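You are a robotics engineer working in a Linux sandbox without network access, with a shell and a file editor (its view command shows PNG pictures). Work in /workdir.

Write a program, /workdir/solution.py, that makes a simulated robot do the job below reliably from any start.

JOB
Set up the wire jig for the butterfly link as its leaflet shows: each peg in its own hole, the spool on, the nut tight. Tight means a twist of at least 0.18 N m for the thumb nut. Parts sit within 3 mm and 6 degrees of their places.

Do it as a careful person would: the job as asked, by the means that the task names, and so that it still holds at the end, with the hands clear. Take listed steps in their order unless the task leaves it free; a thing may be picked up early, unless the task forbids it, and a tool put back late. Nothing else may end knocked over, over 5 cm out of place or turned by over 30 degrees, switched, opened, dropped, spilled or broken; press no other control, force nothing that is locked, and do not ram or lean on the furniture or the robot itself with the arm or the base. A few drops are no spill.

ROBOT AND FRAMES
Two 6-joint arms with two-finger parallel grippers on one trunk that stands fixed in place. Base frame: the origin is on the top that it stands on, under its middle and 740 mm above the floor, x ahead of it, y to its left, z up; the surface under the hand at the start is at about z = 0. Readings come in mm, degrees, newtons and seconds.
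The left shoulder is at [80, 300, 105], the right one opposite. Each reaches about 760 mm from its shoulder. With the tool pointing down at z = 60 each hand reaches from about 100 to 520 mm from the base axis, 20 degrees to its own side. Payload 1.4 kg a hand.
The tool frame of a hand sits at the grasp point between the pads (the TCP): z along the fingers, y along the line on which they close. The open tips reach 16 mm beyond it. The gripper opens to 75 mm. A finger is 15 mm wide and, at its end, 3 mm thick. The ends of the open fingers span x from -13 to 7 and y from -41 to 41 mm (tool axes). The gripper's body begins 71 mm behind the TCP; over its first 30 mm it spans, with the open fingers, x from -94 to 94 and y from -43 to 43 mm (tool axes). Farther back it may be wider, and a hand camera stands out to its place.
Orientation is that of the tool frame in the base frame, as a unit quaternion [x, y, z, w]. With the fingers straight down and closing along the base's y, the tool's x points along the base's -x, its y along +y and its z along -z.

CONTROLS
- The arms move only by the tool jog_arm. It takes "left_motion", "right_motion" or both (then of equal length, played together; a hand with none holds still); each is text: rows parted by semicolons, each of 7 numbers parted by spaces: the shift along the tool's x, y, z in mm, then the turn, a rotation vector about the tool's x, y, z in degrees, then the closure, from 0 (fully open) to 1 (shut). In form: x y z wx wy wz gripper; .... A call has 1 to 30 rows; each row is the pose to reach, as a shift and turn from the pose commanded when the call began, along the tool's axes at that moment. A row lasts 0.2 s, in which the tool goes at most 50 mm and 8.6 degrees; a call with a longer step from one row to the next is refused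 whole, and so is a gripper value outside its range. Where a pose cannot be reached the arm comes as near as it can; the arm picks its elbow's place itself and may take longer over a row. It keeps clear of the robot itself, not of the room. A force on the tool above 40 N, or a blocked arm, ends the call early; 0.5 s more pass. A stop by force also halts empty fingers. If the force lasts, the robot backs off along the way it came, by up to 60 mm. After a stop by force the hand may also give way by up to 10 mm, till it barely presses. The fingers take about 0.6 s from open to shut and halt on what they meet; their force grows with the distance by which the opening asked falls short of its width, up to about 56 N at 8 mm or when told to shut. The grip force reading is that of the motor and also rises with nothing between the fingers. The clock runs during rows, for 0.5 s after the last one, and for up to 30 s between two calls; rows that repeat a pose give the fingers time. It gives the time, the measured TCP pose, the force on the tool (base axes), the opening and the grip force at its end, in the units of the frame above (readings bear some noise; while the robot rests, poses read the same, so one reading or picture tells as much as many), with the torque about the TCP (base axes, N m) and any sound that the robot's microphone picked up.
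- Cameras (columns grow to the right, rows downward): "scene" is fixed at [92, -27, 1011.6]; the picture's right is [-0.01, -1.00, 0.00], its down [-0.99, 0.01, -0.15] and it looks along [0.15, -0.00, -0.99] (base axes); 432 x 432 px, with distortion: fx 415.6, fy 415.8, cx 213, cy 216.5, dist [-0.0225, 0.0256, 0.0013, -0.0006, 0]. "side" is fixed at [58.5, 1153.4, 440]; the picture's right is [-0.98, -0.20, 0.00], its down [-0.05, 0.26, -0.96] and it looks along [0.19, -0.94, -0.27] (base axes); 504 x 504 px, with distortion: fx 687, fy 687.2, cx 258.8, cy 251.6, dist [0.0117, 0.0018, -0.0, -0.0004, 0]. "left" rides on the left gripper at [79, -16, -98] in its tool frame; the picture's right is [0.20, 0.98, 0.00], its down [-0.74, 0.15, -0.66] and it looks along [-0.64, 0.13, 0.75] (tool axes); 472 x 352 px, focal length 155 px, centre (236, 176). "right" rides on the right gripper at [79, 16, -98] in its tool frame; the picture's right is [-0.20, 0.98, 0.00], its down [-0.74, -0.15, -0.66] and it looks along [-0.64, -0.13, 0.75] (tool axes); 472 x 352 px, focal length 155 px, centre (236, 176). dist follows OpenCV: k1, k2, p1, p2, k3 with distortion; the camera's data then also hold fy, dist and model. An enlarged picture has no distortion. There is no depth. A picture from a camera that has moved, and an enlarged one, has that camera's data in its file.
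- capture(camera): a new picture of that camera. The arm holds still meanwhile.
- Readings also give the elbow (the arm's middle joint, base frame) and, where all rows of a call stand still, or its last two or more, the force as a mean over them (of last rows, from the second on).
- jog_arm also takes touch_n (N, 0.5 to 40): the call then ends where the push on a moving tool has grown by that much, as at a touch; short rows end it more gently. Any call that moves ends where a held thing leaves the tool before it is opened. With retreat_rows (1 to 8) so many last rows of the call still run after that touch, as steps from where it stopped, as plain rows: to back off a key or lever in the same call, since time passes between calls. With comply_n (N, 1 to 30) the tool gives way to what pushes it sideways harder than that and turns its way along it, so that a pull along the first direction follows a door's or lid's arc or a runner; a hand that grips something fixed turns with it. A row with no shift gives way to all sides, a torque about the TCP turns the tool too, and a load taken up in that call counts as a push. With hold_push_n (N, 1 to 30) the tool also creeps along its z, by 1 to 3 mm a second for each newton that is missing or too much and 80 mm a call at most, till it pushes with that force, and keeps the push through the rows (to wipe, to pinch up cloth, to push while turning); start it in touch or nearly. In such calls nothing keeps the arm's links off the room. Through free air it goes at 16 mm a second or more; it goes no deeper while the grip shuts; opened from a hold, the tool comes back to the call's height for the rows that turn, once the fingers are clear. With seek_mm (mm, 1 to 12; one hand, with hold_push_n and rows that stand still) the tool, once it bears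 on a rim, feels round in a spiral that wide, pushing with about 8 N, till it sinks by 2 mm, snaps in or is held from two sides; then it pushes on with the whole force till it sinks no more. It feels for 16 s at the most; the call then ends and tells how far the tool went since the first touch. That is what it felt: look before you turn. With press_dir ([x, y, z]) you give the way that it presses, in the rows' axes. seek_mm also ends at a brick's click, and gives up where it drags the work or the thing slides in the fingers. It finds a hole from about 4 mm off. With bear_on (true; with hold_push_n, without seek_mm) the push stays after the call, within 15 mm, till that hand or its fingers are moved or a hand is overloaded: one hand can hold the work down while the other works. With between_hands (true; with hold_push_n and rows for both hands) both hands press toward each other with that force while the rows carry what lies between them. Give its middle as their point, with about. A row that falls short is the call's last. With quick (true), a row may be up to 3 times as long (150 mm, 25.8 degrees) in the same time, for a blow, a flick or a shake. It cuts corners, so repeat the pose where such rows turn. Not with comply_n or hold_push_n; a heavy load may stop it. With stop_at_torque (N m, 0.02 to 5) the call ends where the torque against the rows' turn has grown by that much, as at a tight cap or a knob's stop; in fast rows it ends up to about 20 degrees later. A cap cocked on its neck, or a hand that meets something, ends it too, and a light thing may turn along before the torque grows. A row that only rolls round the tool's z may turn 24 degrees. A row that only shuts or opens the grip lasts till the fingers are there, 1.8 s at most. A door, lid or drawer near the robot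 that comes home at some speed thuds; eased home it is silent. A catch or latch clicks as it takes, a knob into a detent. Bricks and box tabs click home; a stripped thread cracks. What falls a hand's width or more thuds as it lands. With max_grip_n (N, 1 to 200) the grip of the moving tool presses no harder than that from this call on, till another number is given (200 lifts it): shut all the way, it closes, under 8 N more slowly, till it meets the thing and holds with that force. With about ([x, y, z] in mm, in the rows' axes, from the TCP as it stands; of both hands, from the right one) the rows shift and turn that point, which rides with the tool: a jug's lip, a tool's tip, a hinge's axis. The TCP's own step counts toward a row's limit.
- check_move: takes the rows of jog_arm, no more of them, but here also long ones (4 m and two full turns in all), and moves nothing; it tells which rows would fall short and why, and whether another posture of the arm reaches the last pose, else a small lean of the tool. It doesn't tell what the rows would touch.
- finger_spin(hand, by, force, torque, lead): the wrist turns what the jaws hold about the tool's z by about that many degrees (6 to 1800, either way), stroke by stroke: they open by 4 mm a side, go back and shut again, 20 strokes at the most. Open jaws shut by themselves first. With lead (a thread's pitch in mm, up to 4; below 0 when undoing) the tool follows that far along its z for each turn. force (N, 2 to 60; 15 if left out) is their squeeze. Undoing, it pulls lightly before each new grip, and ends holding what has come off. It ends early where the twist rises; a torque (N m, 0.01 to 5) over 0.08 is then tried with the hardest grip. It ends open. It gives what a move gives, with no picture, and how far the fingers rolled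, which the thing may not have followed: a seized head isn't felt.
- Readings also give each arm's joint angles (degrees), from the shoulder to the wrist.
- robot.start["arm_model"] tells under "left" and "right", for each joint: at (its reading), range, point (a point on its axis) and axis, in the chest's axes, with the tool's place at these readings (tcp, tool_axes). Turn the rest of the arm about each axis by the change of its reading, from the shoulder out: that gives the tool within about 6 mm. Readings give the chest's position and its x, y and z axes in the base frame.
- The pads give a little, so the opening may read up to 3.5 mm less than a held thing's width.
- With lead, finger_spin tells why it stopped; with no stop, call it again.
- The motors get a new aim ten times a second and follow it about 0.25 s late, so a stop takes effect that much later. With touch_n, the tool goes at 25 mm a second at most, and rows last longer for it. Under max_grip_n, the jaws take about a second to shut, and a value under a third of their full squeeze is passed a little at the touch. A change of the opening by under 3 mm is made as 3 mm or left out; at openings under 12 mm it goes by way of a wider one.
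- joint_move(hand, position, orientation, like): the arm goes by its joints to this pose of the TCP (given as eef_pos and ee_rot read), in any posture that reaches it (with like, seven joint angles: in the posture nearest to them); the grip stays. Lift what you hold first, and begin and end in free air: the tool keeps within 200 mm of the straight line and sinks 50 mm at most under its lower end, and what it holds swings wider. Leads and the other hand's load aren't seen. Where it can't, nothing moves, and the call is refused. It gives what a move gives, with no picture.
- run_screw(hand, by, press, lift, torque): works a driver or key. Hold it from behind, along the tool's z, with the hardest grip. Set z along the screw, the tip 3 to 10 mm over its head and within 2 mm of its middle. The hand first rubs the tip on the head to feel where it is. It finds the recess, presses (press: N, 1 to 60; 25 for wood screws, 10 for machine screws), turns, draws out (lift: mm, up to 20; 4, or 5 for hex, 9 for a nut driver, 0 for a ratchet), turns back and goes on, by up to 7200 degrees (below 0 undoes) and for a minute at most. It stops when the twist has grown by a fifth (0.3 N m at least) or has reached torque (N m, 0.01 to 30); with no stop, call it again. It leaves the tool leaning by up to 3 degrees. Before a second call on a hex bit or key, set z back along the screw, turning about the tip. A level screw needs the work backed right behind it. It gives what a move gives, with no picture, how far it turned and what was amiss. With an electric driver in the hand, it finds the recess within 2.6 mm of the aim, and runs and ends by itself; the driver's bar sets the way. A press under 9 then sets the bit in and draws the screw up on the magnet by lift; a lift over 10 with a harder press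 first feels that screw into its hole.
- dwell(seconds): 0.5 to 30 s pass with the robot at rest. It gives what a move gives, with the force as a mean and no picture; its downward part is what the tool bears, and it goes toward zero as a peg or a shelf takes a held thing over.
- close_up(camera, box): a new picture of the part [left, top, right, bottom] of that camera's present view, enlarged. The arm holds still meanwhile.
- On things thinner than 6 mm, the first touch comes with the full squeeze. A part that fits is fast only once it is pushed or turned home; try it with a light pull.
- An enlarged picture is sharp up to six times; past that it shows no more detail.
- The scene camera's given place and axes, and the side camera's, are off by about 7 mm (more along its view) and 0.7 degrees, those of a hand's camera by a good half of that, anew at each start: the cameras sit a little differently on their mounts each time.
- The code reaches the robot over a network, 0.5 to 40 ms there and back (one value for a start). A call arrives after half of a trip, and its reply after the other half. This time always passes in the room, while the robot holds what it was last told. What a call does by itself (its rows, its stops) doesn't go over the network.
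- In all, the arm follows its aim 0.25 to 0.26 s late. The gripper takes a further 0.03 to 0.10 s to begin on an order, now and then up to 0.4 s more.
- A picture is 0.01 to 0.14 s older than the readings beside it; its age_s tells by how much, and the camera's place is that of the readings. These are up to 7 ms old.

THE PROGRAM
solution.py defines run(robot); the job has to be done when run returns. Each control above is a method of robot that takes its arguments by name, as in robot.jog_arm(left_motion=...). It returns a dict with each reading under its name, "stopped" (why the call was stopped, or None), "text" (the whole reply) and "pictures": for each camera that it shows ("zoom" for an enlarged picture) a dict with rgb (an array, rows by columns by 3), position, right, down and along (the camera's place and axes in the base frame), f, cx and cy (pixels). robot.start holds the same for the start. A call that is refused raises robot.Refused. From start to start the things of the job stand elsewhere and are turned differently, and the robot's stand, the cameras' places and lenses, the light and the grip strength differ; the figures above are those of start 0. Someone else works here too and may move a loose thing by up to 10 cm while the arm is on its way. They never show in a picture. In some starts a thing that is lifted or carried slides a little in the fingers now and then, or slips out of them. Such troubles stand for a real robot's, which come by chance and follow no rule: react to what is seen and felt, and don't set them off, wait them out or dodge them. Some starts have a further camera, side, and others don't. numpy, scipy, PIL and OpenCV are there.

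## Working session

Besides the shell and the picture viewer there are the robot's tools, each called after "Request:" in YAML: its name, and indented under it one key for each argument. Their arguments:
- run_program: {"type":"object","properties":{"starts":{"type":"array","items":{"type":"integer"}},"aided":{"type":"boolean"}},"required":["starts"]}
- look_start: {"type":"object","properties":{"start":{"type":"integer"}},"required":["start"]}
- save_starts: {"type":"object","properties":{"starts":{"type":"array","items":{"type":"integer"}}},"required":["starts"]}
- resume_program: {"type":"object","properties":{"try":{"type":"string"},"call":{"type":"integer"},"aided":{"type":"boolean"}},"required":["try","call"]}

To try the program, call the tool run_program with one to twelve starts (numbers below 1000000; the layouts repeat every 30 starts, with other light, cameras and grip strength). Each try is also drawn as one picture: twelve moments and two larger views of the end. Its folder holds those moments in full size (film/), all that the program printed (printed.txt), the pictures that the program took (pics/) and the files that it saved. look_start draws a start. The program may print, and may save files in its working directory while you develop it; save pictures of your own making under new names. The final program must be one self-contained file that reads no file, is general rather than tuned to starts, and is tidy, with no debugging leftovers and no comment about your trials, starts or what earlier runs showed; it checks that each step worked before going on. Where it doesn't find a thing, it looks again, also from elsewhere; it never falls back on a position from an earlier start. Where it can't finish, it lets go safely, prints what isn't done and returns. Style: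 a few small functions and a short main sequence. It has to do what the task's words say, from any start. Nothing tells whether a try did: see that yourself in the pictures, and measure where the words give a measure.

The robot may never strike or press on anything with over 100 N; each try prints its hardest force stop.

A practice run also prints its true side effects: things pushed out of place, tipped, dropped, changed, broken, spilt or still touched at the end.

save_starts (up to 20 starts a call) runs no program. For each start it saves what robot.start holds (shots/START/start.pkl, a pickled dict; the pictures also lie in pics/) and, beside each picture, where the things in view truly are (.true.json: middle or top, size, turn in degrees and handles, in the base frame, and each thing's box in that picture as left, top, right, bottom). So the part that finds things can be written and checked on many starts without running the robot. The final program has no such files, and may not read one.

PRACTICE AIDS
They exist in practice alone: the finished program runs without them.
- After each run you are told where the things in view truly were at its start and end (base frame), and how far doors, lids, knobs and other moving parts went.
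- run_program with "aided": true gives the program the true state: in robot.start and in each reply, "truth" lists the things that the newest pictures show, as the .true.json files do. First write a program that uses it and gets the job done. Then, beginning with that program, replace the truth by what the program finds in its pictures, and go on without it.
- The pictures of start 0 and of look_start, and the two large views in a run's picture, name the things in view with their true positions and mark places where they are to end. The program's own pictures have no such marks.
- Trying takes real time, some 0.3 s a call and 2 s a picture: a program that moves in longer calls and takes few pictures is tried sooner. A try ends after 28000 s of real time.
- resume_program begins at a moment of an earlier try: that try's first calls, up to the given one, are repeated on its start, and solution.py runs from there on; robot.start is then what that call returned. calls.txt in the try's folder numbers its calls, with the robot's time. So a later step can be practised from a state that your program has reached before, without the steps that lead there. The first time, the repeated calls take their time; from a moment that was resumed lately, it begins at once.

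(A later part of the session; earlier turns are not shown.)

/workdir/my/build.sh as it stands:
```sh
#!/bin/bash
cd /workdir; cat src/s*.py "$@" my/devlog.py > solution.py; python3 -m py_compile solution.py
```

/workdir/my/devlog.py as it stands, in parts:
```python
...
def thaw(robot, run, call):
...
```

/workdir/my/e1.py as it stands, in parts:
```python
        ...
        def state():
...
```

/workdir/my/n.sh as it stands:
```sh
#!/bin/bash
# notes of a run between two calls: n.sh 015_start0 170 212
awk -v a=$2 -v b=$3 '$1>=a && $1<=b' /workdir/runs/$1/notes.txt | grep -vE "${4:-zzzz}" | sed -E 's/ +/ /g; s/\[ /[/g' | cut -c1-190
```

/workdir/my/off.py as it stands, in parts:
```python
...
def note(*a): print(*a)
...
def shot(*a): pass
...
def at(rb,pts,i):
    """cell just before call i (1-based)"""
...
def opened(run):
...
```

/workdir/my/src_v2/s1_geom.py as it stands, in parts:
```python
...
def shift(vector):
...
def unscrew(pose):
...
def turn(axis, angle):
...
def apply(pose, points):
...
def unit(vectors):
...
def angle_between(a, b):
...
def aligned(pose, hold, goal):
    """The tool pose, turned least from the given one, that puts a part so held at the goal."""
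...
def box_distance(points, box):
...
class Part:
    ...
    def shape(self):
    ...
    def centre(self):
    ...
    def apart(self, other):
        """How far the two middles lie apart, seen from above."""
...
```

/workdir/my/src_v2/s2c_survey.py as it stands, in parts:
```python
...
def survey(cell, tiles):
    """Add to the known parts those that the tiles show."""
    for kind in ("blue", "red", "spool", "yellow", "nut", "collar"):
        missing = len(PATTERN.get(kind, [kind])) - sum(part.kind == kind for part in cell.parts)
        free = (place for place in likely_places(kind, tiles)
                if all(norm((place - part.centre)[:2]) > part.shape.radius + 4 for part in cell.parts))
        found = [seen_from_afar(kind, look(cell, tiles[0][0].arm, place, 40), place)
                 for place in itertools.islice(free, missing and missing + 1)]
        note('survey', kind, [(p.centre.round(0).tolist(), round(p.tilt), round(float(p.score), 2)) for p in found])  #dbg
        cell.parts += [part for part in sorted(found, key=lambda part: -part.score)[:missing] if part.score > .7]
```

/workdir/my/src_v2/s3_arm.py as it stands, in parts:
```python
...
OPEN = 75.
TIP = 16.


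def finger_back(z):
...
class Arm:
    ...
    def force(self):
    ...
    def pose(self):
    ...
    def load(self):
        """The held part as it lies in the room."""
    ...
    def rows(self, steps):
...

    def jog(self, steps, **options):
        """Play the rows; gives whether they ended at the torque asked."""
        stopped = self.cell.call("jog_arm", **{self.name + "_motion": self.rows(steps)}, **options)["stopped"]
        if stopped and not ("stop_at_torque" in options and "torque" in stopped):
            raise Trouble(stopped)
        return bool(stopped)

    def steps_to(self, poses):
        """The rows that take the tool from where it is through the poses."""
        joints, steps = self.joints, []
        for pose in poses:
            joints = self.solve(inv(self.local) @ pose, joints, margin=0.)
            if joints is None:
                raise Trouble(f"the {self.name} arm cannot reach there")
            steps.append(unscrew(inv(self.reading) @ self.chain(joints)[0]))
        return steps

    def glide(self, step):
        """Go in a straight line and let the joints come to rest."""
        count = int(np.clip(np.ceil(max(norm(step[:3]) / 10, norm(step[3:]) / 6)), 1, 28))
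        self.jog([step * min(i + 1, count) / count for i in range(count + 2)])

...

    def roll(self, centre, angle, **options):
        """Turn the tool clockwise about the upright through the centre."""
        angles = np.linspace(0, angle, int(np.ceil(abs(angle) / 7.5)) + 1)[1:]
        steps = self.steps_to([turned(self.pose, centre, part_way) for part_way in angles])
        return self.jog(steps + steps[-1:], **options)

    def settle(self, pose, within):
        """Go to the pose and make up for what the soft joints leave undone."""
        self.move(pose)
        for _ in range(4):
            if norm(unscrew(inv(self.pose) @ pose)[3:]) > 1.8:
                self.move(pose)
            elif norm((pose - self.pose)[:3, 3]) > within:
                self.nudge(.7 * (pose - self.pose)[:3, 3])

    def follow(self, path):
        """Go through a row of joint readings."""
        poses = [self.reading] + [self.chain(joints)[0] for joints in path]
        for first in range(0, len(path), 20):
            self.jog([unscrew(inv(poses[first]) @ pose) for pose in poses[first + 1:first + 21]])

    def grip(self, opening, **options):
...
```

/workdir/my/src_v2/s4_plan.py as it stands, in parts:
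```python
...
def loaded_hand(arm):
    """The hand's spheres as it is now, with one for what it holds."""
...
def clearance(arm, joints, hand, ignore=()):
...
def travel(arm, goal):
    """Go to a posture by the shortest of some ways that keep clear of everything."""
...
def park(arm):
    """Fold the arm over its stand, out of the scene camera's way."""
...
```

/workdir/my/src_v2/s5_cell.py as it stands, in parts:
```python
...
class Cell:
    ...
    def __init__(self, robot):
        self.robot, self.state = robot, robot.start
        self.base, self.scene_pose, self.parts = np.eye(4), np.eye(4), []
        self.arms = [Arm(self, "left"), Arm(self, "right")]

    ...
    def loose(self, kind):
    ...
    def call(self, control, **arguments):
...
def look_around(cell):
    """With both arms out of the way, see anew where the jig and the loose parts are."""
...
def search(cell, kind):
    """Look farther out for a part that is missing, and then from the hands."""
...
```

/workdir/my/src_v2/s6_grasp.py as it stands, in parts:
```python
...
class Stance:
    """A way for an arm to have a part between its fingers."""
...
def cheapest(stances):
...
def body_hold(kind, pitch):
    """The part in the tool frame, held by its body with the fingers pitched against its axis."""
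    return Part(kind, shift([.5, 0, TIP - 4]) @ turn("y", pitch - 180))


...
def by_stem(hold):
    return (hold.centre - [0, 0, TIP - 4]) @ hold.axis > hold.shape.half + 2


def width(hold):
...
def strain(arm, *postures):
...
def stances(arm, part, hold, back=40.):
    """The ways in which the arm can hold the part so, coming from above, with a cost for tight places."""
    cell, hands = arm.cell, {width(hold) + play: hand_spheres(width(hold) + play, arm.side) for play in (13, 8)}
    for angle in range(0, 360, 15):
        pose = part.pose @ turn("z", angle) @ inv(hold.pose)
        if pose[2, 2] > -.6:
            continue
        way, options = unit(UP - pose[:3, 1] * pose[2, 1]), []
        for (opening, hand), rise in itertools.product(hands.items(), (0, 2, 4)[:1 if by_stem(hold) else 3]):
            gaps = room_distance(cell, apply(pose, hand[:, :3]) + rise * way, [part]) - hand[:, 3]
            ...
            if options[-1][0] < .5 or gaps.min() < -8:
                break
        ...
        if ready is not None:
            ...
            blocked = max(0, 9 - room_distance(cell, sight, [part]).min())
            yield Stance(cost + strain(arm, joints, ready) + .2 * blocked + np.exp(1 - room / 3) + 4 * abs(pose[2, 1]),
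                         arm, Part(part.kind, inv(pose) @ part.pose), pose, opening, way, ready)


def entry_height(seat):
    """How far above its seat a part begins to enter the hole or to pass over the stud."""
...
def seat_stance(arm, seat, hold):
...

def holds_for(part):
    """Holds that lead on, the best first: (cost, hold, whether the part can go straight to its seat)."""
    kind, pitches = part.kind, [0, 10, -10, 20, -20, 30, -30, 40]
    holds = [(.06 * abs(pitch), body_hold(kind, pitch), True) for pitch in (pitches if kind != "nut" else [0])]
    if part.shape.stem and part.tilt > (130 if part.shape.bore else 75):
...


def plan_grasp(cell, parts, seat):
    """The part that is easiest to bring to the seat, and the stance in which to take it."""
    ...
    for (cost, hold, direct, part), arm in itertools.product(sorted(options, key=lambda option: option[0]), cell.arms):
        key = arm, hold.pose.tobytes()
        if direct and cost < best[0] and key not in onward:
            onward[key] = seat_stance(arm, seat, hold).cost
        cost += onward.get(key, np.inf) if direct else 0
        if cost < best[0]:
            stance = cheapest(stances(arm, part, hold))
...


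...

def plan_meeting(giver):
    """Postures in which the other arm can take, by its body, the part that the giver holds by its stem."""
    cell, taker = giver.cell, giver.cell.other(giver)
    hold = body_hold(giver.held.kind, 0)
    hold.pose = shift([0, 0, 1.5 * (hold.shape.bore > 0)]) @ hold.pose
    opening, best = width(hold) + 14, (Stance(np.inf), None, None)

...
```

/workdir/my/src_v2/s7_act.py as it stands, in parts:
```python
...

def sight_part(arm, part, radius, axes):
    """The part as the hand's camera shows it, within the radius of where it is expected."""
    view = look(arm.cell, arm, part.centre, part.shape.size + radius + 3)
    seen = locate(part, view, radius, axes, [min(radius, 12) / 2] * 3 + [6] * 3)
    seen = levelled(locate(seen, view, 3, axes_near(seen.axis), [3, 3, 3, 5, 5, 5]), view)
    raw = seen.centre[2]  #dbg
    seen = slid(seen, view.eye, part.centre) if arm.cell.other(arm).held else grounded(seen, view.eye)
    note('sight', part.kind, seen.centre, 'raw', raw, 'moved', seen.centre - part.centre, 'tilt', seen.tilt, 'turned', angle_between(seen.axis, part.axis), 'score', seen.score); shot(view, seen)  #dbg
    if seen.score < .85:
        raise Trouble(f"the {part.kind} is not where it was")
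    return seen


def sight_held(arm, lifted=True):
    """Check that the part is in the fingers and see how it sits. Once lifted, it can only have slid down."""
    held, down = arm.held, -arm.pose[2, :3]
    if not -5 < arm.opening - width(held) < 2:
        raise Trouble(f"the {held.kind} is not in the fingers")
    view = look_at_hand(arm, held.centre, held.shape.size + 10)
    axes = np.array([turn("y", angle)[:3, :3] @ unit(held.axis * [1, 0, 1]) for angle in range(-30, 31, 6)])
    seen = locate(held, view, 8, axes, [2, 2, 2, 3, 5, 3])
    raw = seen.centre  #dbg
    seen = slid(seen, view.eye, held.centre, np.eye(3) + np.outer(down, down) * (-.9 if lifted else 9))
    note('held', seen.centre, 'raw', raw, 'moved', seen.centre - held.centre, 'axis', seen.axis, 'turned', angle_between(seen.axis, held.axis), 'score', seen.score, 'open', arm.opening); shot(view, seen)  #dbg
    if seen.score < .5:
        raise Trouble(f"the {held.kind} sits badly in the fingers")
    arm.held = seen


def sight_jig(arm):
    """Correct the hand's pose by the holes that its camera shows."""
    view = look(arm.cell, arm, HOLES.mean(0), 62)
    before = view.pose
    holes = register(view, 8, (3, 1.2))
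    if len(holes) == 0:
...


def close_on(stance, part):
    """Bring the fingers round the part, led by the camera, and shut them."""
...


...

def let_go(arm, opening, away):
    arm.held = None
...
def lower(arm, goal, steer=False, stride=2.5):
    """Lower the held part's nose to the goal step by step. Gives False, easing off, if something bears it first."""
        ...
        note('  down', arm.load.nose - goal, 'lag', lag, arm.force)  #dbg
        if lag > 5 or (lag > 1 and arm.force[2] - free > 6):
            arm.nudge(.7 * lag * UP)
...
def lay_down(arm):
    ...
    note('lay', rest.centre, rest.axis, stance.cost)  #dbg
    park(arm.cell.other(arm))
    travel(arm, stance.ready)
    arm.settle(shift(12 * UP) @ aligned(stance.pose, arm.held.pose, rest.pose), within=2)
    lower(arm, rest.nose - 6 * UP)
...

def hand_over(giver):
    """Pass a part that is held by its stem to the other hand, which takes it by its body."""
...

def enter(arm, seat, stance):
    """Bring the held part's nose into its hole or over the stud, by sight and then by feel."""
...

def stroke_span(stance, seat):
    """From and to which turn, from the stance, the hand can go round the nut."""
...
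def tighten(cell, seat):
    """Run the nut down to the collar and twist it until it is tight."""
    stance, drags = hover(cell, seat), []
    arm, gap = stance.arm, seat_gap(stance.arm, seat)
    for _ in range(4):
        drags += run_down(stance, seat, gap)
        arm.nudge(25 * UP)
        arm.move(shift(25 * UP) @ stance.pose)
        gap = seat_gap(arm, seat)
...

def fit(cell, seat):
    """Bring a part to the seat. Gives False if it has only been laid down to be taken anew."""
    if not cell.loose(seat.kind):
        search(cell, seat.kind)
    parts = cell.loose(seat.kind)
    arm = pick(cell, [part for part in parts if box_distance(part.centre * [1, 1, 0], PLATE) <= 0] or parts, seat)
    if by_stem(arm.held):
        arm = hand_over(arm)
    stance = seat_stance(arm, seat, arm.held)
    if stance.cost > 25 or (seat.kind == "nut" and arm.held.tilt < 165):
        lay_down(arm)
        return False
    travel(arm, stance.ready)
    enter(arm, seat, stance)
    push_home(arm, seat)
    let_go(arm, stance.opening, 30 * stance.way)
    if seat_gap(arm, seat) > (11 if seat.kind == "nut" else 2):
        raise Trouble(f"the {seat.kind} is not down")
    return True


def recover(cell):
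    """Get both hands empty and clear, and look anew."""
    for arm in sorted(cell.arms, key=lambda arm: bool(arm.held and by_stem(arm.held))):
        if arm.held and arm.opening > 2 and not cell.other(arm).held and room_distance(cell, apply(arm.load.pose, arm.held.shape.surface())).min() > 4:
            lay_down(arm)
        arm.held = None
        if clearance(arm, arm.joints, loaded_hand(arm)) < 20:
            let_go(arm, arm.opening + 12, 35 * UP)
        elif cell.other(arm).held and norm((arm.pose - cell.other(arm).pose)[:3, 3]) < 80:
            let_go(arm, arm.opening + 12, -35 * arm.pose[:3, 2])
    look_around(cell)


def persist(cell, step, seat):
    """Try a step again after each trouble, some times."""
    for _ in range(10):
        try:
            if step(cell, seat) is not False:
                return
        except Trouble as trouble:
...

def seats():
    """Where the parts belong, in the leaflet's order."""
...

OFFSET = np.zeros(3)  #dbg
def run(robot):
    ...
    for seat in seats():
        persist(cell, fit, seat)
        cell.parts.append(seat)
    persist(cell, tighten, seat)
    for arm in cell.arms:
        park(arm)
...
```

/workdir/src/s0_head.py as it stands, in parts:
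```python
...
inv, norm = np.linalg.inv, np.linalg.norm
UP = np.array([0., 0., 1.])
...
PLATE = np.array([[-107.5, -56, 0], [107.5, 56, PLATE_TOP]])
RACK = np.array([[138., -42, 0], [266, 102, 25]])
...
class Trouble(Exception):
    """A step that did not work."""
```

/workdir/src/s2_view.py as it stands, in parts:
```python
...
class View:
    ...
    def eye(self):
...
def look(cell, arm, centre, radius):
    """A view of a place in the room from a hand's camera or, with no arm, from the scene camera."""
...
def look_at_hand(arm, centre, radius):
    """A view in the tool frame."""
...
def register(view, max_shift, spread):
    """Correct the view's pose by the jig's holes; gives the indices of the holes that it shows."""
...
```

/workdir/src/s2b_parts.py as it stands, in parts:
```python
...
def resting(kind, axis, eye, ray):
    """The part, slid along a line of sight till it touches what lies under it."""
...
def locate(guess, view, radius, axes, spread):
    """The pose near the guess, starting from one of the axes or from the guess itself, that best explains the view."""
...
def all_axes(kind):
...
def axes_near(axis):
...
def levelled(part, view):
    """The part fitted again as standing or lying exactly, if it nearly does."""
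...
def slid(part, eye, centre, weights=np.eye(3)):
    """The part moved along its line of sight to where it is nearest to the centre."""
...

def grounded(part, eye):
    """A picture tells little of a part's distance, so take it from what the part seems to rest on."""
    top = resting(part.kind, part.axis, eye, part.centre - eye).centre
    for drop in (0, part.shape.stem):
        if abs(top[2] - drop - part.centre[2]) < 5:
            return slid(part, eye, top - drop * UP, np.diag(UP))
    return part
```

```bash
cd /workdir && python3 - <<'E'
def sub(f, pairs):
    s=open(f).read()
    for a,b in pairs:
        if isinstance(a,tuple): a=s[s.index(a[0]):s.index(a[1]) if a[1] else None]
        assert s.count(a)==1,(f,a)
        s=s.replace(a,b)
    open(f,'w').write(s)
open('my/sub.py','w').write('''def sub(f, pairs):
    s=open('/workdir/src/'+f).read()
    for a,b in pairs:
        if isinstance(a,tuple): a=s[s.index(a[0]):s.index(a[1]) if a[1] else None]
        assert s.count(a)==1,(f,a)
        s=s.replace(a,b)
    open('/workdir/src/'+f,'w').write(s)
''')
sub('src/s2b_parts.py',[(('def grounded(',None),'''def grounded(part, eye):
    """The part moved along its line of sight onto what it seems to rest on, or into the hole that it stands in."""
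    top = resting(part.kind, part.axis, eye, part.centre - eye).centre
    in_hole = part.tilt < 10 and not part.shape.bore and top[2] > RACK[1, 2] + part.shape.half + 6
    rest = min([top, top - in_hole * part.shape.stem * UP], key=lambda centre: abs(centre[2] - part.centre[2]))
    return slid(part, eye, rest, np.diag(UP)) if abs(rest[2] - part.centre[2]) < 7 else part


''')])
sub('src/s2c_survey.py',[('''        cell.parts += [part for part in sorted''','''        for part in found:
            part.score -= .12 * sum(norm(pose[:3, 3] - part.centre) < 30 for pose in cell.failures)
        cell.parts += [part for part in sorted''')])
sub('src/s3_arm.py',[('TIP = 16.\n','TIP = 16.\nPADS = np.array([.5, 0, TIP - 4])\n'),
(('    def jog(self','    def steps_to'),'''    def jog(self, steps, **options):
        """Play the rows; gives whether they ended early in a way that the options ask for."""
        stopped = self.cell.call("jog_arm", **{self.name + "_motion": self.rows(steps)}, **options)["stopped"]
        if stopped and not any(option in options and word in stopped for option, word in [("stop_at_torque", "torque"), ("seek_mm", "sank")]):
            raise Trouble(stopped)
        return bool(stopped)

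'''),
(('    def glide(self','    def roll('),'''    def glide(self, step, **options):
        """Go in a straight line and let the joints come to rest."""
        count = int(np.clip(np.ceil(max(norm(step[:3]) / 10, norm(step[3:]) / 6)), 1, 28))
        self.jog([step * min(i + 1, count) / count for i in range(count + 2)], **options)

    def move(self, pose, **options):
        self.glide(*self.steps_to([pose]), **options)

    def nudge(self, vector, **options):
        """Shift the tool without turning it, so that the wrist's friction stays as it is."""
        self.glide(np.r_[vector @ self.pose[:3, :3], 0, 0, 0], **options)

'''),
(('    def settle(','    def follow('),'''    def settle(self, pose, within):
        """Go gently to the pose and make up for what the soft joints leave undone."""
        for _ in range(5):
            miss = apply(pose, PADS) - apply(self.pose, PADS)
            if norm(miss) > 6 or norm(unscrew(inv(self.pose) @ pose)[3:]) > 1.8:
                self.move(pose, touch_n=14)
            elif norm(miss) > within:
                self.nudge(.7 * miss, touch_n=14)

''')])
sub('src/s5_cell.py',[('''        self.arms = [Arm''','''        self.attempt, self.failures = np.eye(4), []
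        self.arms = [Arm''')])
sub('src/s6_grasp.py',[('shift([.5, 0, TIP - 4])','shift(PADS)'),('(hold.centre - [0, 0, TIP - 4])','(hold.centre - PADS)'),
('''            yield Stance(cost + strain(arm, joints, ready) + .2 * blocked + np.exp(1 - room / 3) + 4 * abs(pose[2, 1]),
''','''            failed = sum(norm(unscrew(inv(pose) @ other)) < 35 for other in cell.failures)
            yield Stance(cost + strain(arm, joints, ready) + .05 * blocked ** 2 + np.exp(1 - room / 3) + 4 * abs(pose[2, 1]) + 2 * failed ** 2,
'''),
('''def holds_for(part):''','''def body_pitches(kind):
    return [0] if kind == "nut" else [0, 10, -10, 20, -20, 30, -30, 40]


def best_hold(arm, seat):
    """The cost of fitting a part with this arm if it may hold it as it likes, and that hold."""
    holds = [(.06 * abs(pitch), body_hold(seat.kind, pitch)) for pitch in body_pitches(seat.kind)[:6]]
    return min(((cost + seat_stance(arm, seat, hold).cost, hold) for cost, hold in holds), key=lambda option: option[0])


def holds_for(part):'''),
('''    kind, pitches = part.kind, [0, 10, -10, 20, -20, 30, -30, 40]
''','''    kind, pitches = part.kind, body_pitches(None)
'''),('(pitches if kind != "nut" else [0])','body_pitches(kind)'),
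('''        key = arm, hold.pose.tobytes()
        if direct and cost < best[0] and key not in onward:
            onward[key] = seat_stance(arm, seat, hold).cost
        cost += onward.get(key, np.inf) if direct else 0
''','''        key = arm, by_stem(hold) or hold.pose.tobytes()
        if cost < best[0] and key not in onward and (direct or by_stem(hold)):
            onward[key] = seat_stance(arm, seat, hold).cost if direct else min(best_hold(cell.other(arm), seat)[0], 6)
        cost += onward.get(key, np.inf) if direct or by_stem(hold) else 0
'''),
('def plan_meeting(giver):','def plan_meeting(giver, seat):'),('hold = body_hold(giver.held.kind, 0)\n    hold.pose','hold = best_hold(taker, seat)[1]\n    hold.pose')])
sub('src/s7_act.py',[(('def sight_part(','def sight_jig('),'''def sight_part(arm, part, radius, axes):
    """The part as the hand's camera shows it near where it is expected. Its size there corrects the hand's pose."""
    view, known = look(arm.cell, arm, part.centre, part.shape.size + radius + 3), radius < 8
    seen = locate(part, view, radius, axes, [min(radius, 12) / 2] * 3 + [6] * 3)
    seen = levelled(locate(seen, view, 3, axes_near(seen.axis), [3, 3, 3, 5, 5, 5]), view)
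    placed = slid(seen, view.eye, part.centre) if known or arm.cell.other(arm).held else grounded(seen, view.eye)
    note('sight', part.kind, placed.centre, 'raw', seen.centre[2], 'moved', placed.centre - part.centre, 'tilt', seen.tilt, 'turned', angle_between(seen.axis, part.axis), 'score', seen.score); shot(view, seen)  #dbg
    if seen.score < .85:
        raise Trouble(f"the {part.kind} is not where it was")
    arm.local = shift((.45 if known else .85) * (placed.centre - seen.centre)) @ arm.local
    return placed


def sight_held(arm, lifted=True):
    """Check that the part is in the fingers and see how it sits. Once lifted, it has most likely slid down."""
    held, down = arm.held, -arm.pose[2, :3]
    if not -5 < arm.opening - width(held) < 2:
        raise Trouble(f"the {held.kind} is not in the fingers")
    view = look_at_hand(arm, held.centre, held.shape.size + 10)
    axes = np.array([turn("y", angle)[:3, :3] @ unit(held.axis * [1, 0, 1]) for angle in range(-30, 31, 6)])
    seen = locate(held, view, 8, axes, [2, 2, 2, 3, 5, 3])
    likely = slid(seen, view.eye, held.centre, np.eye(3) + np.outer(down, down) * (-.9 if lifted else 9)).centre
    raw = seen.centre.copy()  #dbg
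    seen.pose[:3, 3] += np.clip(.8 - .15 * norm(likely - held.centre), 0, 1) * (likely - seen.centre)
    note('held', seen.centre, 'raw', raw, 'moved', seen.centre - held.centre, 'axis', seen.axis, 'turned', angle_between(seen.axis, held.axis), 'score', seen.score, 'open', arm.opening); shot(view, seen)  #dbg
    if seen.score < .5:
        raise Trouble(f"the {held.kind} sits badly in the fingers")
    arm.held = seen


'''),
('register(view, 8, (3, 1.2))','register(view, 9, (3, .7))'),
(('def close_on(','def let_go('),'''def approach(stance, opening=None):
    """Take the other arm out of the way and go to where the stance begins."""
    arm = stance.arm
    arm.cell.attempt = stance.pose
    park(arm.cell.other(arm))
    if opening:
        arm.grip(opening)
    travel(arm, stance.ready)


def close_on(stance, part):
    """Bring the fingers round the part, led by the camera, and shut them."""
    arm, beside_body = stance.arm, by_stem(stance.hold) and abs(part.axis @ stance.way) < .7
    stops = np.array([(part.shape.half + 12) * stance.way, 0 * UP]) - 4 * beside_body * part.axis
    arm.grip(stance.opening)
    for stop in [*stops, 0 * UP][:2 + beside_body]:
        arm.settle(shift(stop) @ aligned(stance.pose, stance.hold.pose, part.pose), within=1.5)
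        part = sight_part(arm, part, 6, axes_near(part.axis))
        arm.settle(shift(stop) @ aligned(stance.pose, stance.hold.pose, part.pose), within=1)
    arm.held = Part(part.kind, inv(arm.pose) @ part.pose)
    note('closing', arm.held.centre - stance.hold.centre, arm.held.axis)  #dbg
    arm.held.pose[1, 3] = 0
    arm.grip(0, max_grip_n=40)
    sight_held(arm, lifted=False)


def lift(arm, seat):
    """Raise the held part clear of what it stood on or in."""
    on_seat = arm.load.apart(seat) < 12
    arm.nudge(max(30, on_seat * (entry_height(seat) + 12 + seat.centre[2] - arm.load.centre[2])) * UP)


def pick(cell, parts, seat):
    """Take up the part that is easiest to bring to the seat; gives the arm that holds it."""
    for _ in range(4):
        part, stance = plan_grasp(cell, parts, seat)
        approach(stance, stance.opening + 12)
        room = min([40] + [part.apart(other) for other in cell.parts if other.kind == part.kind and other is not part])
        seen = sight_part(stance.arm, part, max(room / 2, 9), all_axes(part.kind))
        as_planned = angle_between(seen.axis, part.axis) < 10 and norm(seen.centre - part.centre) < (5 if stance.cost > 2 else 10)
        part.pose = seen.pose
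        if as_planned:
            close_on(stance, seen)
            cell.parts.remove(part)
            lift(stance.arm, seat)
            return stance.arm
    raise Trouble(f"it is not clear how the {seat.kind} lies")


'''),
('(lag > 1 and arm.force[2] - free > 6)','(lag > 1 and arm.force[2] - free > 8)'),
('''    park(arm.cell.other(arm))
    travel(arm, stance.ready)
    arm.settle(shift(12''','''    approach(stance)
    arm.settle(shift(12'''),
('def hand_over(giver):','def hand_over(giver, seat):'),('plan_meeting(giver)','plan_meeting(giver, seat)'),
(('def enter(','def stroke_span('),'''def allowed_gap(seat):
    """How high above its seat a part may stay when it is put on; the nut stays on the thread."""
    return 11. if seat.kind == "nut" else 2.


def held_gap(arm, seat):
    """How high the hand's camera shows the held part above its seat."""
    sight_jig(arm)
    sight_held(arm)
    note('gap', arm.load.nose - seat.nose, arm.force)  #dbg
    return (arm.load.nose - seat.nose)[2]


def put_on(arm, seat):
    """Lead the held part by sight into its hole or over the stud, and down till something bears it."""
    mouth = seat.nose + entry_height(seat) * UP
    for height in (4, -4):
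        sight_jig(arm)
        if not lower(arm, mouth + height * UP + OFFSET, steer=True):
            return
    if lower(arm, seat.nose + (allowed_gap(seat) + 2) * UP, stride=6):
        lower(arm, seat.nose - 8 * UP)


def insert(arm, seat):
    """Bring the held part down on its seat and let go of it. Gives False if it is not held well enough for that."""
    for attempt in range(4):
        stance = seat_stance(arm, seat, arm.held)
        if stance.cost > 25 or (seat.kind == "nut" and arm.held.tilt < 165):
            return False
        approach(stance)
        sight_held(arm)
        if angle_between(arm.held.axis, stance.hold.axis) > 4 or norm(arm.held.centre - stance.hold.centre) > 5:
            continue
        arm.settle(shift((entry_height(seat) + 11) * UP) @ aligned(stance.pose, arm.held.pose, seat.pose), within=1.5)
        put_on(arm, seat)
        gap = held_gap(arm, seat)
        if gap > allowed_gap(seat) + 2:
            note('BLOCKED', arm.load.nose - seat.nose - entry_height(seat) * UP)  #dbg
            arm.jog([np.zeros(6)] * 3, hold_push_n=12 + 4 * attempt, seek_mm=SEEK, press_dir=(-arm.pose[2, :3]).round(3).tolist())
            note('seek', arm.load.nose - seat.nose - entry_height(seat) * UP, arm.force)  #dbg
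            gap = held_gap(arm, seat)
        if gap < allowed_gap(seat) + 2:
            let_go(arm, stance.opening, 30 * stance.way)
            return True
        lift(arm, seat)
    raise Trouble(f"the {seat.kind} does not go on")


def seat_gap(arm, seat):
    """How high the hand's camera shows the part above its seat; endless if it is not there."""
    sight_jig(arm)
    view = look(arm.cell, arm, seat.centre, seat.shape.size + 14)
    seen = slid(locate(seat, view, 10, axes_near(UP), [3] * 6), view.eye, seat.centre, np.diag([1, 1, 0]))
    note('SEATED', seat.kind, seen.centre - seat.centre, seen.tilt, seen.score); shot(view, seen)  #dbg
    gap = (seen.centre - seat.centre)[2]
    return gap if seen.score > .85 and seen.tilt < 5 and seen.apart(seat) < 2 and gap > -2.5 else np.inf


def hover(cell, seat):
    """Bring an empty hand over the seat; gives its stance there."""
    parts, cell.parts = cell.parts, [part for part in cell.parts if part.fitted or part.apart(seat) > 40]
    stance = cheapest(seat_stance(arm, seat, best_hold(arm, seat)[1]) for arm in cell.arms)
    cell.parts = parts
    if stance.arm is None:
        raise Trouble(f"the {seat.kind}'s place is out of reach")
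    approach(stance, stance.opening)
    return stance


'''),
('''    stance, drags = hover(cell, seat), []
    arm, gap = stance.arm, seat_gap(stance.arm, seat)
    for _ in range(4):
''','''    stance, drags = hover(cell, seat), []
    arm, gap = stance.arm, seat_gap(stance.arm, seat)
    for _ in range(4):
        if gap > allowed_gap(seat):
            raise Trouble("the nut is not on the stud")
'''),
(('def fit(cell','def seats('),'''def fit(cell, seat):
    """Bring a part to the seat. Gives False if it has only been laid down to be taken anew."""
    if not cell.loose(seat.kind):
        search(cell, seat.kind)
    parts = cell.loose(seat.kind)
    arm = pick(cell, [part for part in parts if box_distance(part.centre * [1, 1, 0], PLATE) <= 0] or parts, seat)
    if by_stem(arm.held):
        arm = hand_over(arm, seat)
    if not insert(arm, seat):
        lay_down(arm)
        return False
    if seat_gap(arm, seat) > allowed_gap(seat):
        raise Trouble(f"the {seat.kind} is not in its place")
    return True


def empty_hands(cell, seat):
    """Lay down what is held and get both hands clear."""
    for arm in sorted(cell.arms, key=lambda arm: bool(arm.held and by_stem(arm.held))):
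        other = cell.other(arm)
        if norm((arm.pose - other.pose)[:3, 3]) < 80:
            let_go(arm, arm.opening + 12, -70 * arm.pose[:3, 2])
        elif arm.held and arm.opening > 2:
            lift(arm, seat)
            lay_down(arm)
        elif clearance(arm, arm.joints, loaded_hand(arm)) < 20:
            let_go(arm, arm.opening + 6, 35 * UP)
        arm.held = None


def persist(cell, seat):
    """Fit a part at the seat. After each trouble, clear the hands, look anew and try again."""
    troubled = False
    for _ in range(12):
        try:
            if troubled:
                empty_hands(cell, seat)
                look_around(cell)
            if (troubled and seat_gap(hover(cell, seat).arm, seat) <= allowed_gap(seat)) or fit(cell, seat):
                if seat.kind == "nut":
                    tighten(cell, seat)
                cell.parts = [part for part in cell.parts if part.fitted or part.apart(seat) > 10] + [seat]
                return
            troubled = False
        except Trouble as trouble:
            print(f"{seat.kind}: {trouble}")
            note('TROUBLE', trouble)  #dbg
            troubled = True
            cell.failures.append(cell.attempt)
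    raise Trouble(f"the {seat.kind} could not be fitted")


'''),
('''        persist(cell, fit, seat)
        cell.parts.append(seat)
    persist(cell, tighten, seat)
''','''        persist(cell, seat)
'''),
('OFFSET = np.zeros(3)  #dbg','OFFSET, SEEK = np.zeros(3), 7  #dbg')])
E
my/build.sh && cat my/tab.py | head -30; ls shots | head -40; cat my/t3.py
```

```text
import json,glob,pickle,sys
for s in range(int(sys.argv[1]),int(sys.argv[2])):
    th={}
    for f in glob.glob(f'shots/{s}/pics/*.true.json'):
        for t in json.load(open(f))['things']:
            th[(t['name'],tuple(t.get('centre',[])))]=t
    d=pickle.load(open(f'shots/{s}/start.pkl','rb'))
    print('==',s,d['left_eef_pos'],d['right_eef_pos'],list(d['pictures']))
    out=[]
    for k in sorted(th):
        t=th[k]
        if 'cone' in t['name'] or 'shirt' in t['name']: continue
        n=t['name'].replace('small ','').replace('medium ','').replace('large ','').replace(' peg','').replace('copper wire ','')
        c=[int(x) for x in t['centre']]
        ex=''
        if t.get('tilt',0): ex=f" TILT{t['tilt']} yaw{t['yaw']:.0f}"
        if n in('wire jig','white basket') or 'board' in n or 'leaf' in n: ex+=f" yaw{t['yaw']:.0f} {t['size']}"
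        out.append(f"{n}{c}{ex}")
    print('; '.join(out))
0
1
10
11
12
13
14
15
16
17
18
19
2
3
4
5
6
7
8
9
import sys,os,pickle,glob
ns={};exec(compile(open('/workdir/solution.py').read(),'solution.py','exec'),globals())
class Replay:
    class Refused(Exception): pass
    def __init__(s,d):
        s.start=pickle.load(open(d+'/head.pkl','rb'))[0];s.log=[x for f in sorted(glob.glob(d+'/log[0-9]*.pkl')) for x in pickle.load(open(f,'rb'))];s.i=0
    def __getattr__(s,name):
        def f(**k):
            n,kk,r=s.log[s.i];s.i+=1
            assert n==name,(s.i,n,name)
            return r
        return f
os.makedirs('/tmp/rp',exist_ok=True);os.chdir('/tmp/rp')
import time;t=time.time();run(Replay('/workdir/runs/'+sys.argv[1]));print(time.time()-t)
os.system(f'cp points.pkl /workdir/runs/{sys.argv[1]}/')
```

```bash
cd /workdir && python3 - <<'E'
exec(open('my/sub.py').read())
sub('s7_act.py',[('key=lambda arm: bool(arm.held and by_stem(arm.held))','key=lambda arm: 1 + by_stem(arm.held) if arm.held else 0')])
E
my/n.sh 015_start7 140 166 down
cat > my/e6.py <<'E'
def run(robot):
    global OFFSET, SEEK
    cell = thaw(robot, '015_start7', 142); seat = seats()[2]
    arm = pick(cell, cell.loose('blue'), seat)
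    stance = seat_stance(arm, seat, arm.held); approach(stance)
    for SEEK, off in [(7, (3.5, 0)), (7, (0, 3.5)), (7, (-3.5, 0)), (7, (0, -3.5)), (11, (3.5, 0)), (11, (0, 3.5)), (11, (-3.5, 0)), (11, (0, -3.5)), (7, (2, 0)), (7, (0, 2)), (7, (-2, 0)), (7, (0, -2))]:
        OFFSET = np.r_[off, 0.]; note('=== SEEK', SEEK, off)
        sight_held(arm)
        arm.settle(shift((entry_height(seat) + 11) * UP) @ aligned(stance.pose, arm.held.pose, seat.pose), within=1.5)
        put_on(arm, seat)
        gap = held_gap(arm, seat)
        if gap > 4:
            try: arm.jog([np.zeros(6)] * 3, hold_push_n=12, seek_mm=SEEK, press_dir=(-arm.pose[2, :3]).round(3).tolist())
            except Trouble as t: note('TROUBLE', t)
            note('seek', cell.state['stopped'], cell.state['text'][:150].replace('\n', ' '))
            gap = held_gap(arm, seat)
        lift(arm, seat)
E
my/build.sh my/e6.py
```

```text
141 jig 33 [0.34 -0.06 0.34 0.02 -0.02 -0. ]
142 SEATED blue [0.02 0.01 0.14] 1.19 1.76
142 plan blue [328.16 31.71 20. ] 0 right cost 1.28 0.03 hold [0.5 0. 12. ] [-0.17 0. -0.98] open 27.00 [3.58 -1.11 116.74 54.73 90.96 3.48]
147 sight blue [330.27 28.64 20. ] raw 15.03 moved [2.11 -3.07 -0. ] tilt 0.23 turned 0.23 score 1.70
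151 sight blue [330.94 27.41 20. ] raw 15.82 moved [0.68 -1.23 0. ] tilt 0.39 turned 0.16 score 1.75
154 sight blue [329.34 26.48 20. ] raw 16.17 moved [-1.6 -0.93 0. ] tilt 0.42 turned 0.05 score 1.64
156 closing [0.05 0.03 -0.72] [-0.18 -0. -0.98]
158 held [-1.09 0.24 11.39] raw [-3.56 -0.15 14.65] moved [-1.64 0.24 0.11] axis [-0.18 0. -0.98] turned 0.20 score 0.84 open 12.90
161 held [-1.1 0.23 11.35] raw [-3.88 -0.21 15.02] moved [-0.01 -0. -0.04] axis [-0.18 0. -0.98] turned 0.39 score 0.99 open 12.90
166 jig 32 [-0.36 -3.29 1.7 -0.19 0.26 0.15]
```

Request:
resume_program:
  try: "015_start7"
  call: 142

```text
start 7: the program ran to its end; ended at 515 s after 248 calls; force stops 0; side effects: jig peg small is still touched; picture: runs/016_start7/film.png
truly, at the start (base frame, mm): small blue peg middle [318.0, -285.0, 15.0], turned 61.0 degrees; small blue peg middle [144.0, -83.0, 15.0], turned 136.0 degrees; small blue peg middle [468.0, -143.0, 25.0], turned 6.0 degrees; small blue peg middle [195.0, 33.0, 25.0], turned -167.0 degrees; medium red peg middle [359.0, -27.0, 25.0], turned -94.0 degrees; medium red peg middle [402.0, -226.0, 15.0], turned 151.0 degrees; large yellow peg middle [264.0, -201.0, 29.0], turned -88.0 degrees; large yellow peg middle [465.0, 18.0, 25.0], turned 6.0 degrees; copper wire spool middle [401.0, 194.0, 25.0], turned 149.0 degrees; brake collar middle [265.0, 311.0, 5.0], turned 1.0 degrees; thumb nut middle [218.0, 235.0, 17.0], turned 157.0 degrees; teal t-shirt middle [338.0, -505.0, 36.0], its own corners (two of the hem, then the upper outer ends) [[345.0, -584.0, 5.0], [335.0, -512.0, 5.0], [435.0, -453.0, 5.0], [263.0, -562.0, 5.0]], the middle of its top edge [359.0, -420.0, 9.0], 20% lying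 open; white basket middle [348.0, -508.0, 43.0], turned 2.0 degrees; short brown ring cone middle [633.0, 361.0, 28.0], turned -88.0 degrees; short white ring cone middle [653.0, -329.0, 28.0], turned -88.0 degrees; wire jig middle [277.0, 43.0, 46.0], turned -88.0 degrees
truly, at the end (base frame, mm): small blue peg middle [258.0, 64.0, 55.0], turned 119.0 degrees; small blue peg middle [278.0, 11.0, 32.0], turned 166.0 degrees; small blue peg middle [468.0, -143.0, 25.0], turned 6.0 degrees; small blue peg middle [314.0, 12.0, 32.0], turned -92.0 degrees; medium red peg middle [359.0, -27.0, 25.0], turned -94.0 degrees; medium red peg middle [402.0, -226.0, 15.0], turned 151.0 degrees; large yellow peg middle [264.0, -201.0, 29.0], turned -88.0 degrees; large yellow peg middle [465.0, 18.0, 25.0], turned 6.0 degrees; copper wire spool middle [401.0, 194.0, 25.0], turned 149.0 degrees; brake collar middle [265.0, 311.0, 5.0], turned 1.0 degrees; thumb nut middle [219.0, 235.0, 17.0], turned 157.0 degrees; wire jig middle [277.0, 43.0, 46.0], turned -88.0 degrees; green project board middle [327.0, 37.0, 13.0], turned -88.0 degrees; wire jig leaflet middle [597.0, 45.0, 133.0], turned -88.0 degrees
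```

```bash
cd /workdir && my/n.sh 016_start7 0 999 "down|jig" | sed -E 's/raw \[[^]]*\] moved/mv/; s/axis \[[^]]*\] //; s/open.*//' | cut -c1-130
```

```text
0 plan blue [328.16 31.71 20. ] 0 right cost 1.28 0.03 hold [0.5 0. 12. ] [-0.17 0. -0.98] 
5 sight blue [330.69 28.94 20. ] raw 16.12 moved [2.54 -2.77 -0. ] tilt 0.26 turned 0.26 score 1.67
8 sight blue [331.02 28.18 19.4 ] raw 20.40 moved [0.33 -0.76 -0.6 ] tilt 0.44 turned 0.18 score 1.74
12 sight blue [329.25 28.19 19.18] raw 20.01 moved [-1.78 0.01 -0.21] tilt 0.49 turned 0.07 score 1.65
14 closing [-0.41 -0.02 -0.26] [-0.17 0. -0.99]
16 held [-0.35 -0.19 11.65] mv [-0.44 -0.19 -0.09] turned 0.93 score 0.77 
18 === SEEK 7 (3.5, 0)
19 held [-0.31 -0.14 11.56] mv [0.04 0.05 -0.09] turned 0.26 score 0.86 
36 held [-0.27 -0.15 11.52] mv [0.04 -0.01 -0.04] turned 0.19 score 0.84 
36 gap [3.08 -0.16 10.95] [-0.21 -0.19 5.5 ]
37 seek None time: 232.4 left_eef_pos: [149.1, 425.3, 219.4] left_ee_rot: [-0.454, 0.859, 0.106, 0.211] left_ft_force: [-0.2, 0.2,
39 held [-0.26 -0.12 11.49] mv [0.01 0.03 -0.03] turned 0.32 score 0.82 
39 gap [4.2 1.68 10.9 ] [0.68 2.58 4.5 ]
40 === SEEK 7 (0, 3.5)
41 held [-0.23 -0.14 11.46] mv [0.03 -0.02 -0.03] turned 0.11 score 0.84 
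55 held [-0.23 -0.14 11.44] mv [0. -0. -0.03] turned 0.13 score 0.78 
55 gap [0.28 3.03 10.77] [1.88 -0.76 6.6 ]
56 seek stopped in row 3 (right hand): it sank and bears again, or is held from two sides; the commanded pose is now the measured 
58 held [-0.24 -0.14 11.46] mv [-0.02 0.01 0.02] turned 1.07 score 0.66 
58 gap [-1.19 -0.13 -0.06] [0.33 0.79 5.7 ]
59 === SEEK 7 (-3.5, 0)
60 held [-0.26 -0.14 11.46] mv [-0.01 -0. -0. ] turned 1.28 score 0.86 
80 held [-0.16 -0.12 11.37] mv [0.09 0.02 -0.09] turned 1.99 score 0.66 
80 gap [-1.11 -0.19 0.01] [3.97 -1.03 2.7 ]
81 === SEEK 7 (0, -3.5)
82 held [-0.1 -0.09 11.28] mv [0.06 0.03 -0.09] turned 1.49 score 0.87 
96 held [-0.12 -0.11 11.3 ] mv [-0.02 -0.01 0.02] turned 0.65 score 0.80 
96 gap [-0.15 -2.35 10.74] [1.09 -0.43 2.8 ]
97 seek stopped in row 3 (right hand): it sank and bears again, or is held from two sides; the commanded pose is now the measured 
99 held [-0.08 -0.11 11.24] mv [0.05 -0. -0.06] turned 1.47 score 0.67 
99 gap [-1.01 -0.1 0.08] [0.4 -0.01 4.7 ]
100 === SEEK 11 (3.5, 0)
101 held [-0.11 -0.11 11.27] mv [-0.04 0. 0.03] turned 1.55 score 0.82 
116 held [-0.11 -0.11 11.29] mv [0.01 -0. 0.02] turned 0.45 score 0.84 
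116 gap [3.49 0.28 10.82] [3.2 -0.1 -0.6]
117 seek None time: 342.1 left_eef_pos: [149.6, 425.0, 219.4] left_ee_rot: [-0.453, 0.859, 0.106, 0.213] left_ft_force: [0.5, 0.5,
119 held [-0.1 -0.09 11.29] mv [0.01 0.02 -0. ] turned 0.12 score 0.81 
119 gap [3.85 0.41 11.07] [3.85 1.48 9.7 ]
120 === SEEK 11 (0, 3.5)
121 held [-0.1 -0.1 11.28] mv [-0. -0.01 -0.01] turned 0.15 score 0.82 
133 held [-0.11 -0.12 11.29] mv [-0.01 -0.02 0.01] turned 0.13 score 0.79 
133 gap [0.09 3.91 10.85] [-1.5 -0.05 7.1 ]
134 seek None time: 370.9 left_eef_pos: [149.6, 425.0, 219.4] left_ee_rot: [-0.453, 0.859, 0.106, 0.213] left_ft_force: [0.0, 0.2,
136 held [-0.12 -0.13 11.29] mv [-0.01 -0.01 -0. ] turned 0.15 score 0.85 
136 gap [-1.23 4.9 11.24] [-0.76 1.32 8.8 ]
137 === SEEK 11 (-3.5, 0)
138 held [-0.12 -0.12 11.29] mv [0. 0.01 -0. ] turned 0.20 score 0.85 
151 held [-0.12 -0.12 11.28] mv [-0. 0. -0.01] turned 0.14 score 0.79 
151 gap [-3.9 0.2 10.95] [-1.8 0.06 8.7 ]
152 seek None time: 400.9 left_eef_pos: [149.6, 425.0, 219.4] left_ee_rot: [-0.453, 0.859, 0.106, 0.213] left_ft_force: [-1.1, -0.
154 held [-0.13 -0.12 11.29] mv [-0.01 -0.01 0.01] turned 0.32 score 0.79 
154 gap [-3.2 -0.09 10.97] [3.96 1.78 8.4 ]
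155 === SEEK 11 (0, -3.5)
156 held [-0.13 -0.12 11.29] mv [0.01 0.01 0. ] turned 0.34 score 0.80 
170 held [-0.13 -0.12 11.3 ] mv [-0. -0. 0.01] turned 0.25 score 0.77 
170 gap [0.27 -3.17 10.93] [1.77 -1.06 0. ]
171 seek stopped in row 3 (right hand): it sank and bears again, or is held from two sides; the commanded pose is now the measured
173 held [-0.14 -0.12 11.3 ] mv [-0.01 -0.01 -0. ] turned 1.00 score 0.70 
173 gap [-0.96 -0.69 0.27] [-0.58 0.62 6.3 ]
174 === SEEK 7 (2, 0)
175 held [-0.15 -0.13 11.31] mv [-0.01 -0.01 0.02] turned 0.91 score 0.86 
194 held [-0.16 -0.13 11.34] mv [-0.02 0. 0.02] turned 1.09 score 0.66 
194 gap [-0.89 0.29 0.14] [-0.1 0.1 10.4]
195 === SEEK 7 (0, 2)
196 held [-0.19 -0.14 11.36] mv [-0.03 -0.01 0.03] turned 1.40 score 0.86 
203 held [-0.19 -0.14 11.38] mv [0. -0.01 0.02] turned 0.34 score 0.86 
203 gap [-3.2 2.26 22.45] [1.17 -1.04 -0.7 ]
204 seek None time: 476.1 left_eef_pos: [149.8, 424.9, 219.4] left_ee_rot: [-0.452, 0.86, 0.106, 0.213] left_ft_force: [-0.2, 0.3,
206 held [-0.24 -0.12 11.42] mv [-0.06 0.02 0.04] turned 3.34 score 0.65 
206 gap [-0.5 -0.58 0.18] [-3.06 1.2 8.8 ]
207 === SEEK 7 (-2, 0)
208 held [-0.25 -0.17 11.44] mv [-0.01 -0.04 0.03] turned 2.60 score 0.83 
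226 held [-0.18 -0.12 11.37] mv [0.08 0.04 -0.08] turned 1.74 score 0.67 
226 gap [-1.22 0.32 0.26] [3.29 -0.4 3.4 ]
227 === SEEK 7 (0, -2)
228 held [-0.11 -0.11 11.28] mv [0.06 0.01 -0.08] turned 1.00 score 0.87 
247 held [-0.13 -0.13 11.32] mv [-0.02 -0.02 0.04] turned 0.67 score 0.67 
247 gap [-0.7 0.13 0.12] [2.14 -1.77 2.3 ]
```

```bash
cd /workdir && my/n.sh 016_start7 196 203 "held"; grep -h "down" runs/016*/notes.txt runs/015*/notes.txt | python3 -c "
import sys,re,numpy as np
R=np.array([[float(x) for x in re.findall(r'-?\d+\.?\d*',l)] for l in sys.stdin if ' lag ' in l])
for lo in range(0,9): 
    m=(R[:,4]>=lo)&(R[:,4]<lo+1)
    if m.any(): print(lo,m.sum(),np.histogram(R[m,7],[-20,2,4,6,8,10,15,20,40])[0])"
```

```text
197 jig 31 [0.92 -0.24 1.67 0.08 0.2 0.1 ]
198 down [1.22 -1.67 6.4 ] lag 2.40 [-0.47 1.02 -0.8 ]
199 down [1.33 -1.58 5.99] lag 4.49 [-0.03 -0.8 0.2 ]
200 down [0.58 -0.18 4.48] lag 5.48 [1.13 0.86 -0.3 ]
202 jig 31 [-0.64 1.46 -0.97 -0.08 -0.12 -0.16]
203 gap [-3.2 2.26 22.45] [1.17 -1.04 -0.7 ]
0 621 [582  24  10   4   1   0   0   0]
1 343 [288  17   4  15  12   7   0   0]
2 187 [120   5   2   4  11  41   4   0]
3 69 [38  1  1  3  7 15  3  1]
4 17 [4 0 1 1 1 6 4 0]
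5 9 [4 0 0 0 2 3 0 0]
6 1 [0 0 0 0 0 1 0 0]
```

```bash
cd /workdir && python3 - <<'E'
exec(open('my/sub.py').read())
sub('s7_act.py',[('if lag > 5 or (lag > 1 and arm.force[2] - free > 8):','if lag > 1 and lag + arm.force[2] - free > 10:'),
('seek_mm=SEEK','seek_mm=7'),(' + OFFSET',''),('OFFSET, SEEK = np.zeros(3), 7  #dbg\n',''),
('''            return True
        lift(arm, seat)
''','''            return True
        if abs(gap - entry_height(seat)) < 5:
            on_rim = slid(arm.load, apply(arm.pose, arm.lens[:3, 3]), seat.centre + entry_height(seat) * UP, np.diag(UP))
            arm.held.pose = inv(arm.pose) @ on_rim.pose
        lift(arm, seat)
''')])
E
cat my/t2.py | head -40; cat > my/t13.py <<'E'
exec(open('/workdir/my/off.py').read())
rb,pts=opened('015_start5');cell=at(rb,pts,197)
for p in cell.parts: print(p.kind,p.fitted,p.centre,apply(inv(cell.base),p.centre),inv(cell.base)[:3,:3]@p.axis,round(p.score,2))
for a in cell.arms: print(a.points[0],a.limits.T)
E
python3 my/t13.py; my/n.sh 015_start5 186 197
```

```text
exec(open('/workdir/my/off.py').read())
R=[];t0=time.time()
for s in DSS:
    D=ds(s)
    for t in sorted(D['th'],key=lambda t:t['kind']):
        if not t['hand']: continue
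        v=t['scene'];k=t['kind'];axes=directions(20,180 if SHAPES[k].stem else 90)
        sc,ray=match(v,k,t['X'],16,axes,1.5)
        i,r,c=np.unravel_index(sc.argmax(),sc.shape)
        p=resting(k,axes[i],v.eye,ray(r,c));q=locate(p,t['hand'],12,directions(15,180 if SHAPES[k].stem else 90),[6]*6)
        p=resting(k,q.axis,v.eye,ray(r,c))
        e=locate(Part(k,shift(p.centre+t['hand'].pose[:3,0]*(22+p.shape.radius))),t['hand'],8,directions(15,180 if SHAPES[k].stem else 90),[6]*6)
        R.append((k,s,t['tilt'],t['hand'],e,q,p))
R.sort(key=lambda r:r[0]);print(time.time()-t0)
for k,s,tl,h,e,q,p in R: print(s,k,tl,round(q.tilt),(q.centre-p.centre).round(1),round(q.score,2),round(e.score,2))
red False [-124.23  182.69   30.  ] [312.28 161.53  30.  ] [ 0. -0.  1.] 1.3
red False [270.68  67.91  34.  ] [ 442.63 -228.51   34.  ] [ 0. -0.  1.] 1.04
spool False [-211.3    73.47   25.  ] [172.92 170.97  25.  ] [ 0. -0.  1.] 1.42
yellow False [ 60.07 181.63  30.  ] [416.29   9.38  30.  ] [ 0. -0.  1.] 1.35
yellow False [312.59 -75.17  20.  ] [ 348.82 -344.4    20.  ] [ 0. -0.  1.] 1.26
nut False [-243.33 -124.28    9.5 ] [-7.92 84.78  9.5 ] [ 0. -0.  1.] 0.8
collar False [-149.35    2.28   14.5 ] [149.63  79.52  14.5 ] [ 0. -0.  1.] 1.74
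blue True [32.5  0.  37. ] [251.25 -71.31  37.  ] [0. 0. 1.] 0.0
blue True [32.5 36.  37. ] [280.85 -50.82  37.  ] [0. 0. 1.] 0.0
blue True [-21.5 -18.   37. ] [205.72 -37.15  37.  ] [0. 0. 1.] 0.0
blue False [465.36 495.19  20.  ] [ 904.77 -145.44   20.  ] [ 0. -0.  1.] 1.18
[ 59.9 300.   64.2] [[-148.  -88.    2.  -88.    2. -118.]
 [ 173.  118.  175.   88.  178.  118.]]
[  59.9 -300.    64.2] [[-148.  -88.    2.  -88.    2. -118.]
 [ 173.  118.  175.   88.  178.  118.]]
186 jig 29 [0.03 0.88 0.64 -0.09 -0.01 -0.04]
187 SEATED blue [0.09 0. 0.33] 0.46 1.67
196 survey blue [([465.0, 495.0, 20.0], 0, 1.18), ([451.0, 467.0, 18.0], 30, 0.56)]
196 survey red []
196 survey spool []
196 survey yellow []
196 survey nut []
196 survey collar []
196 TROUBLE no way to take the blue
```

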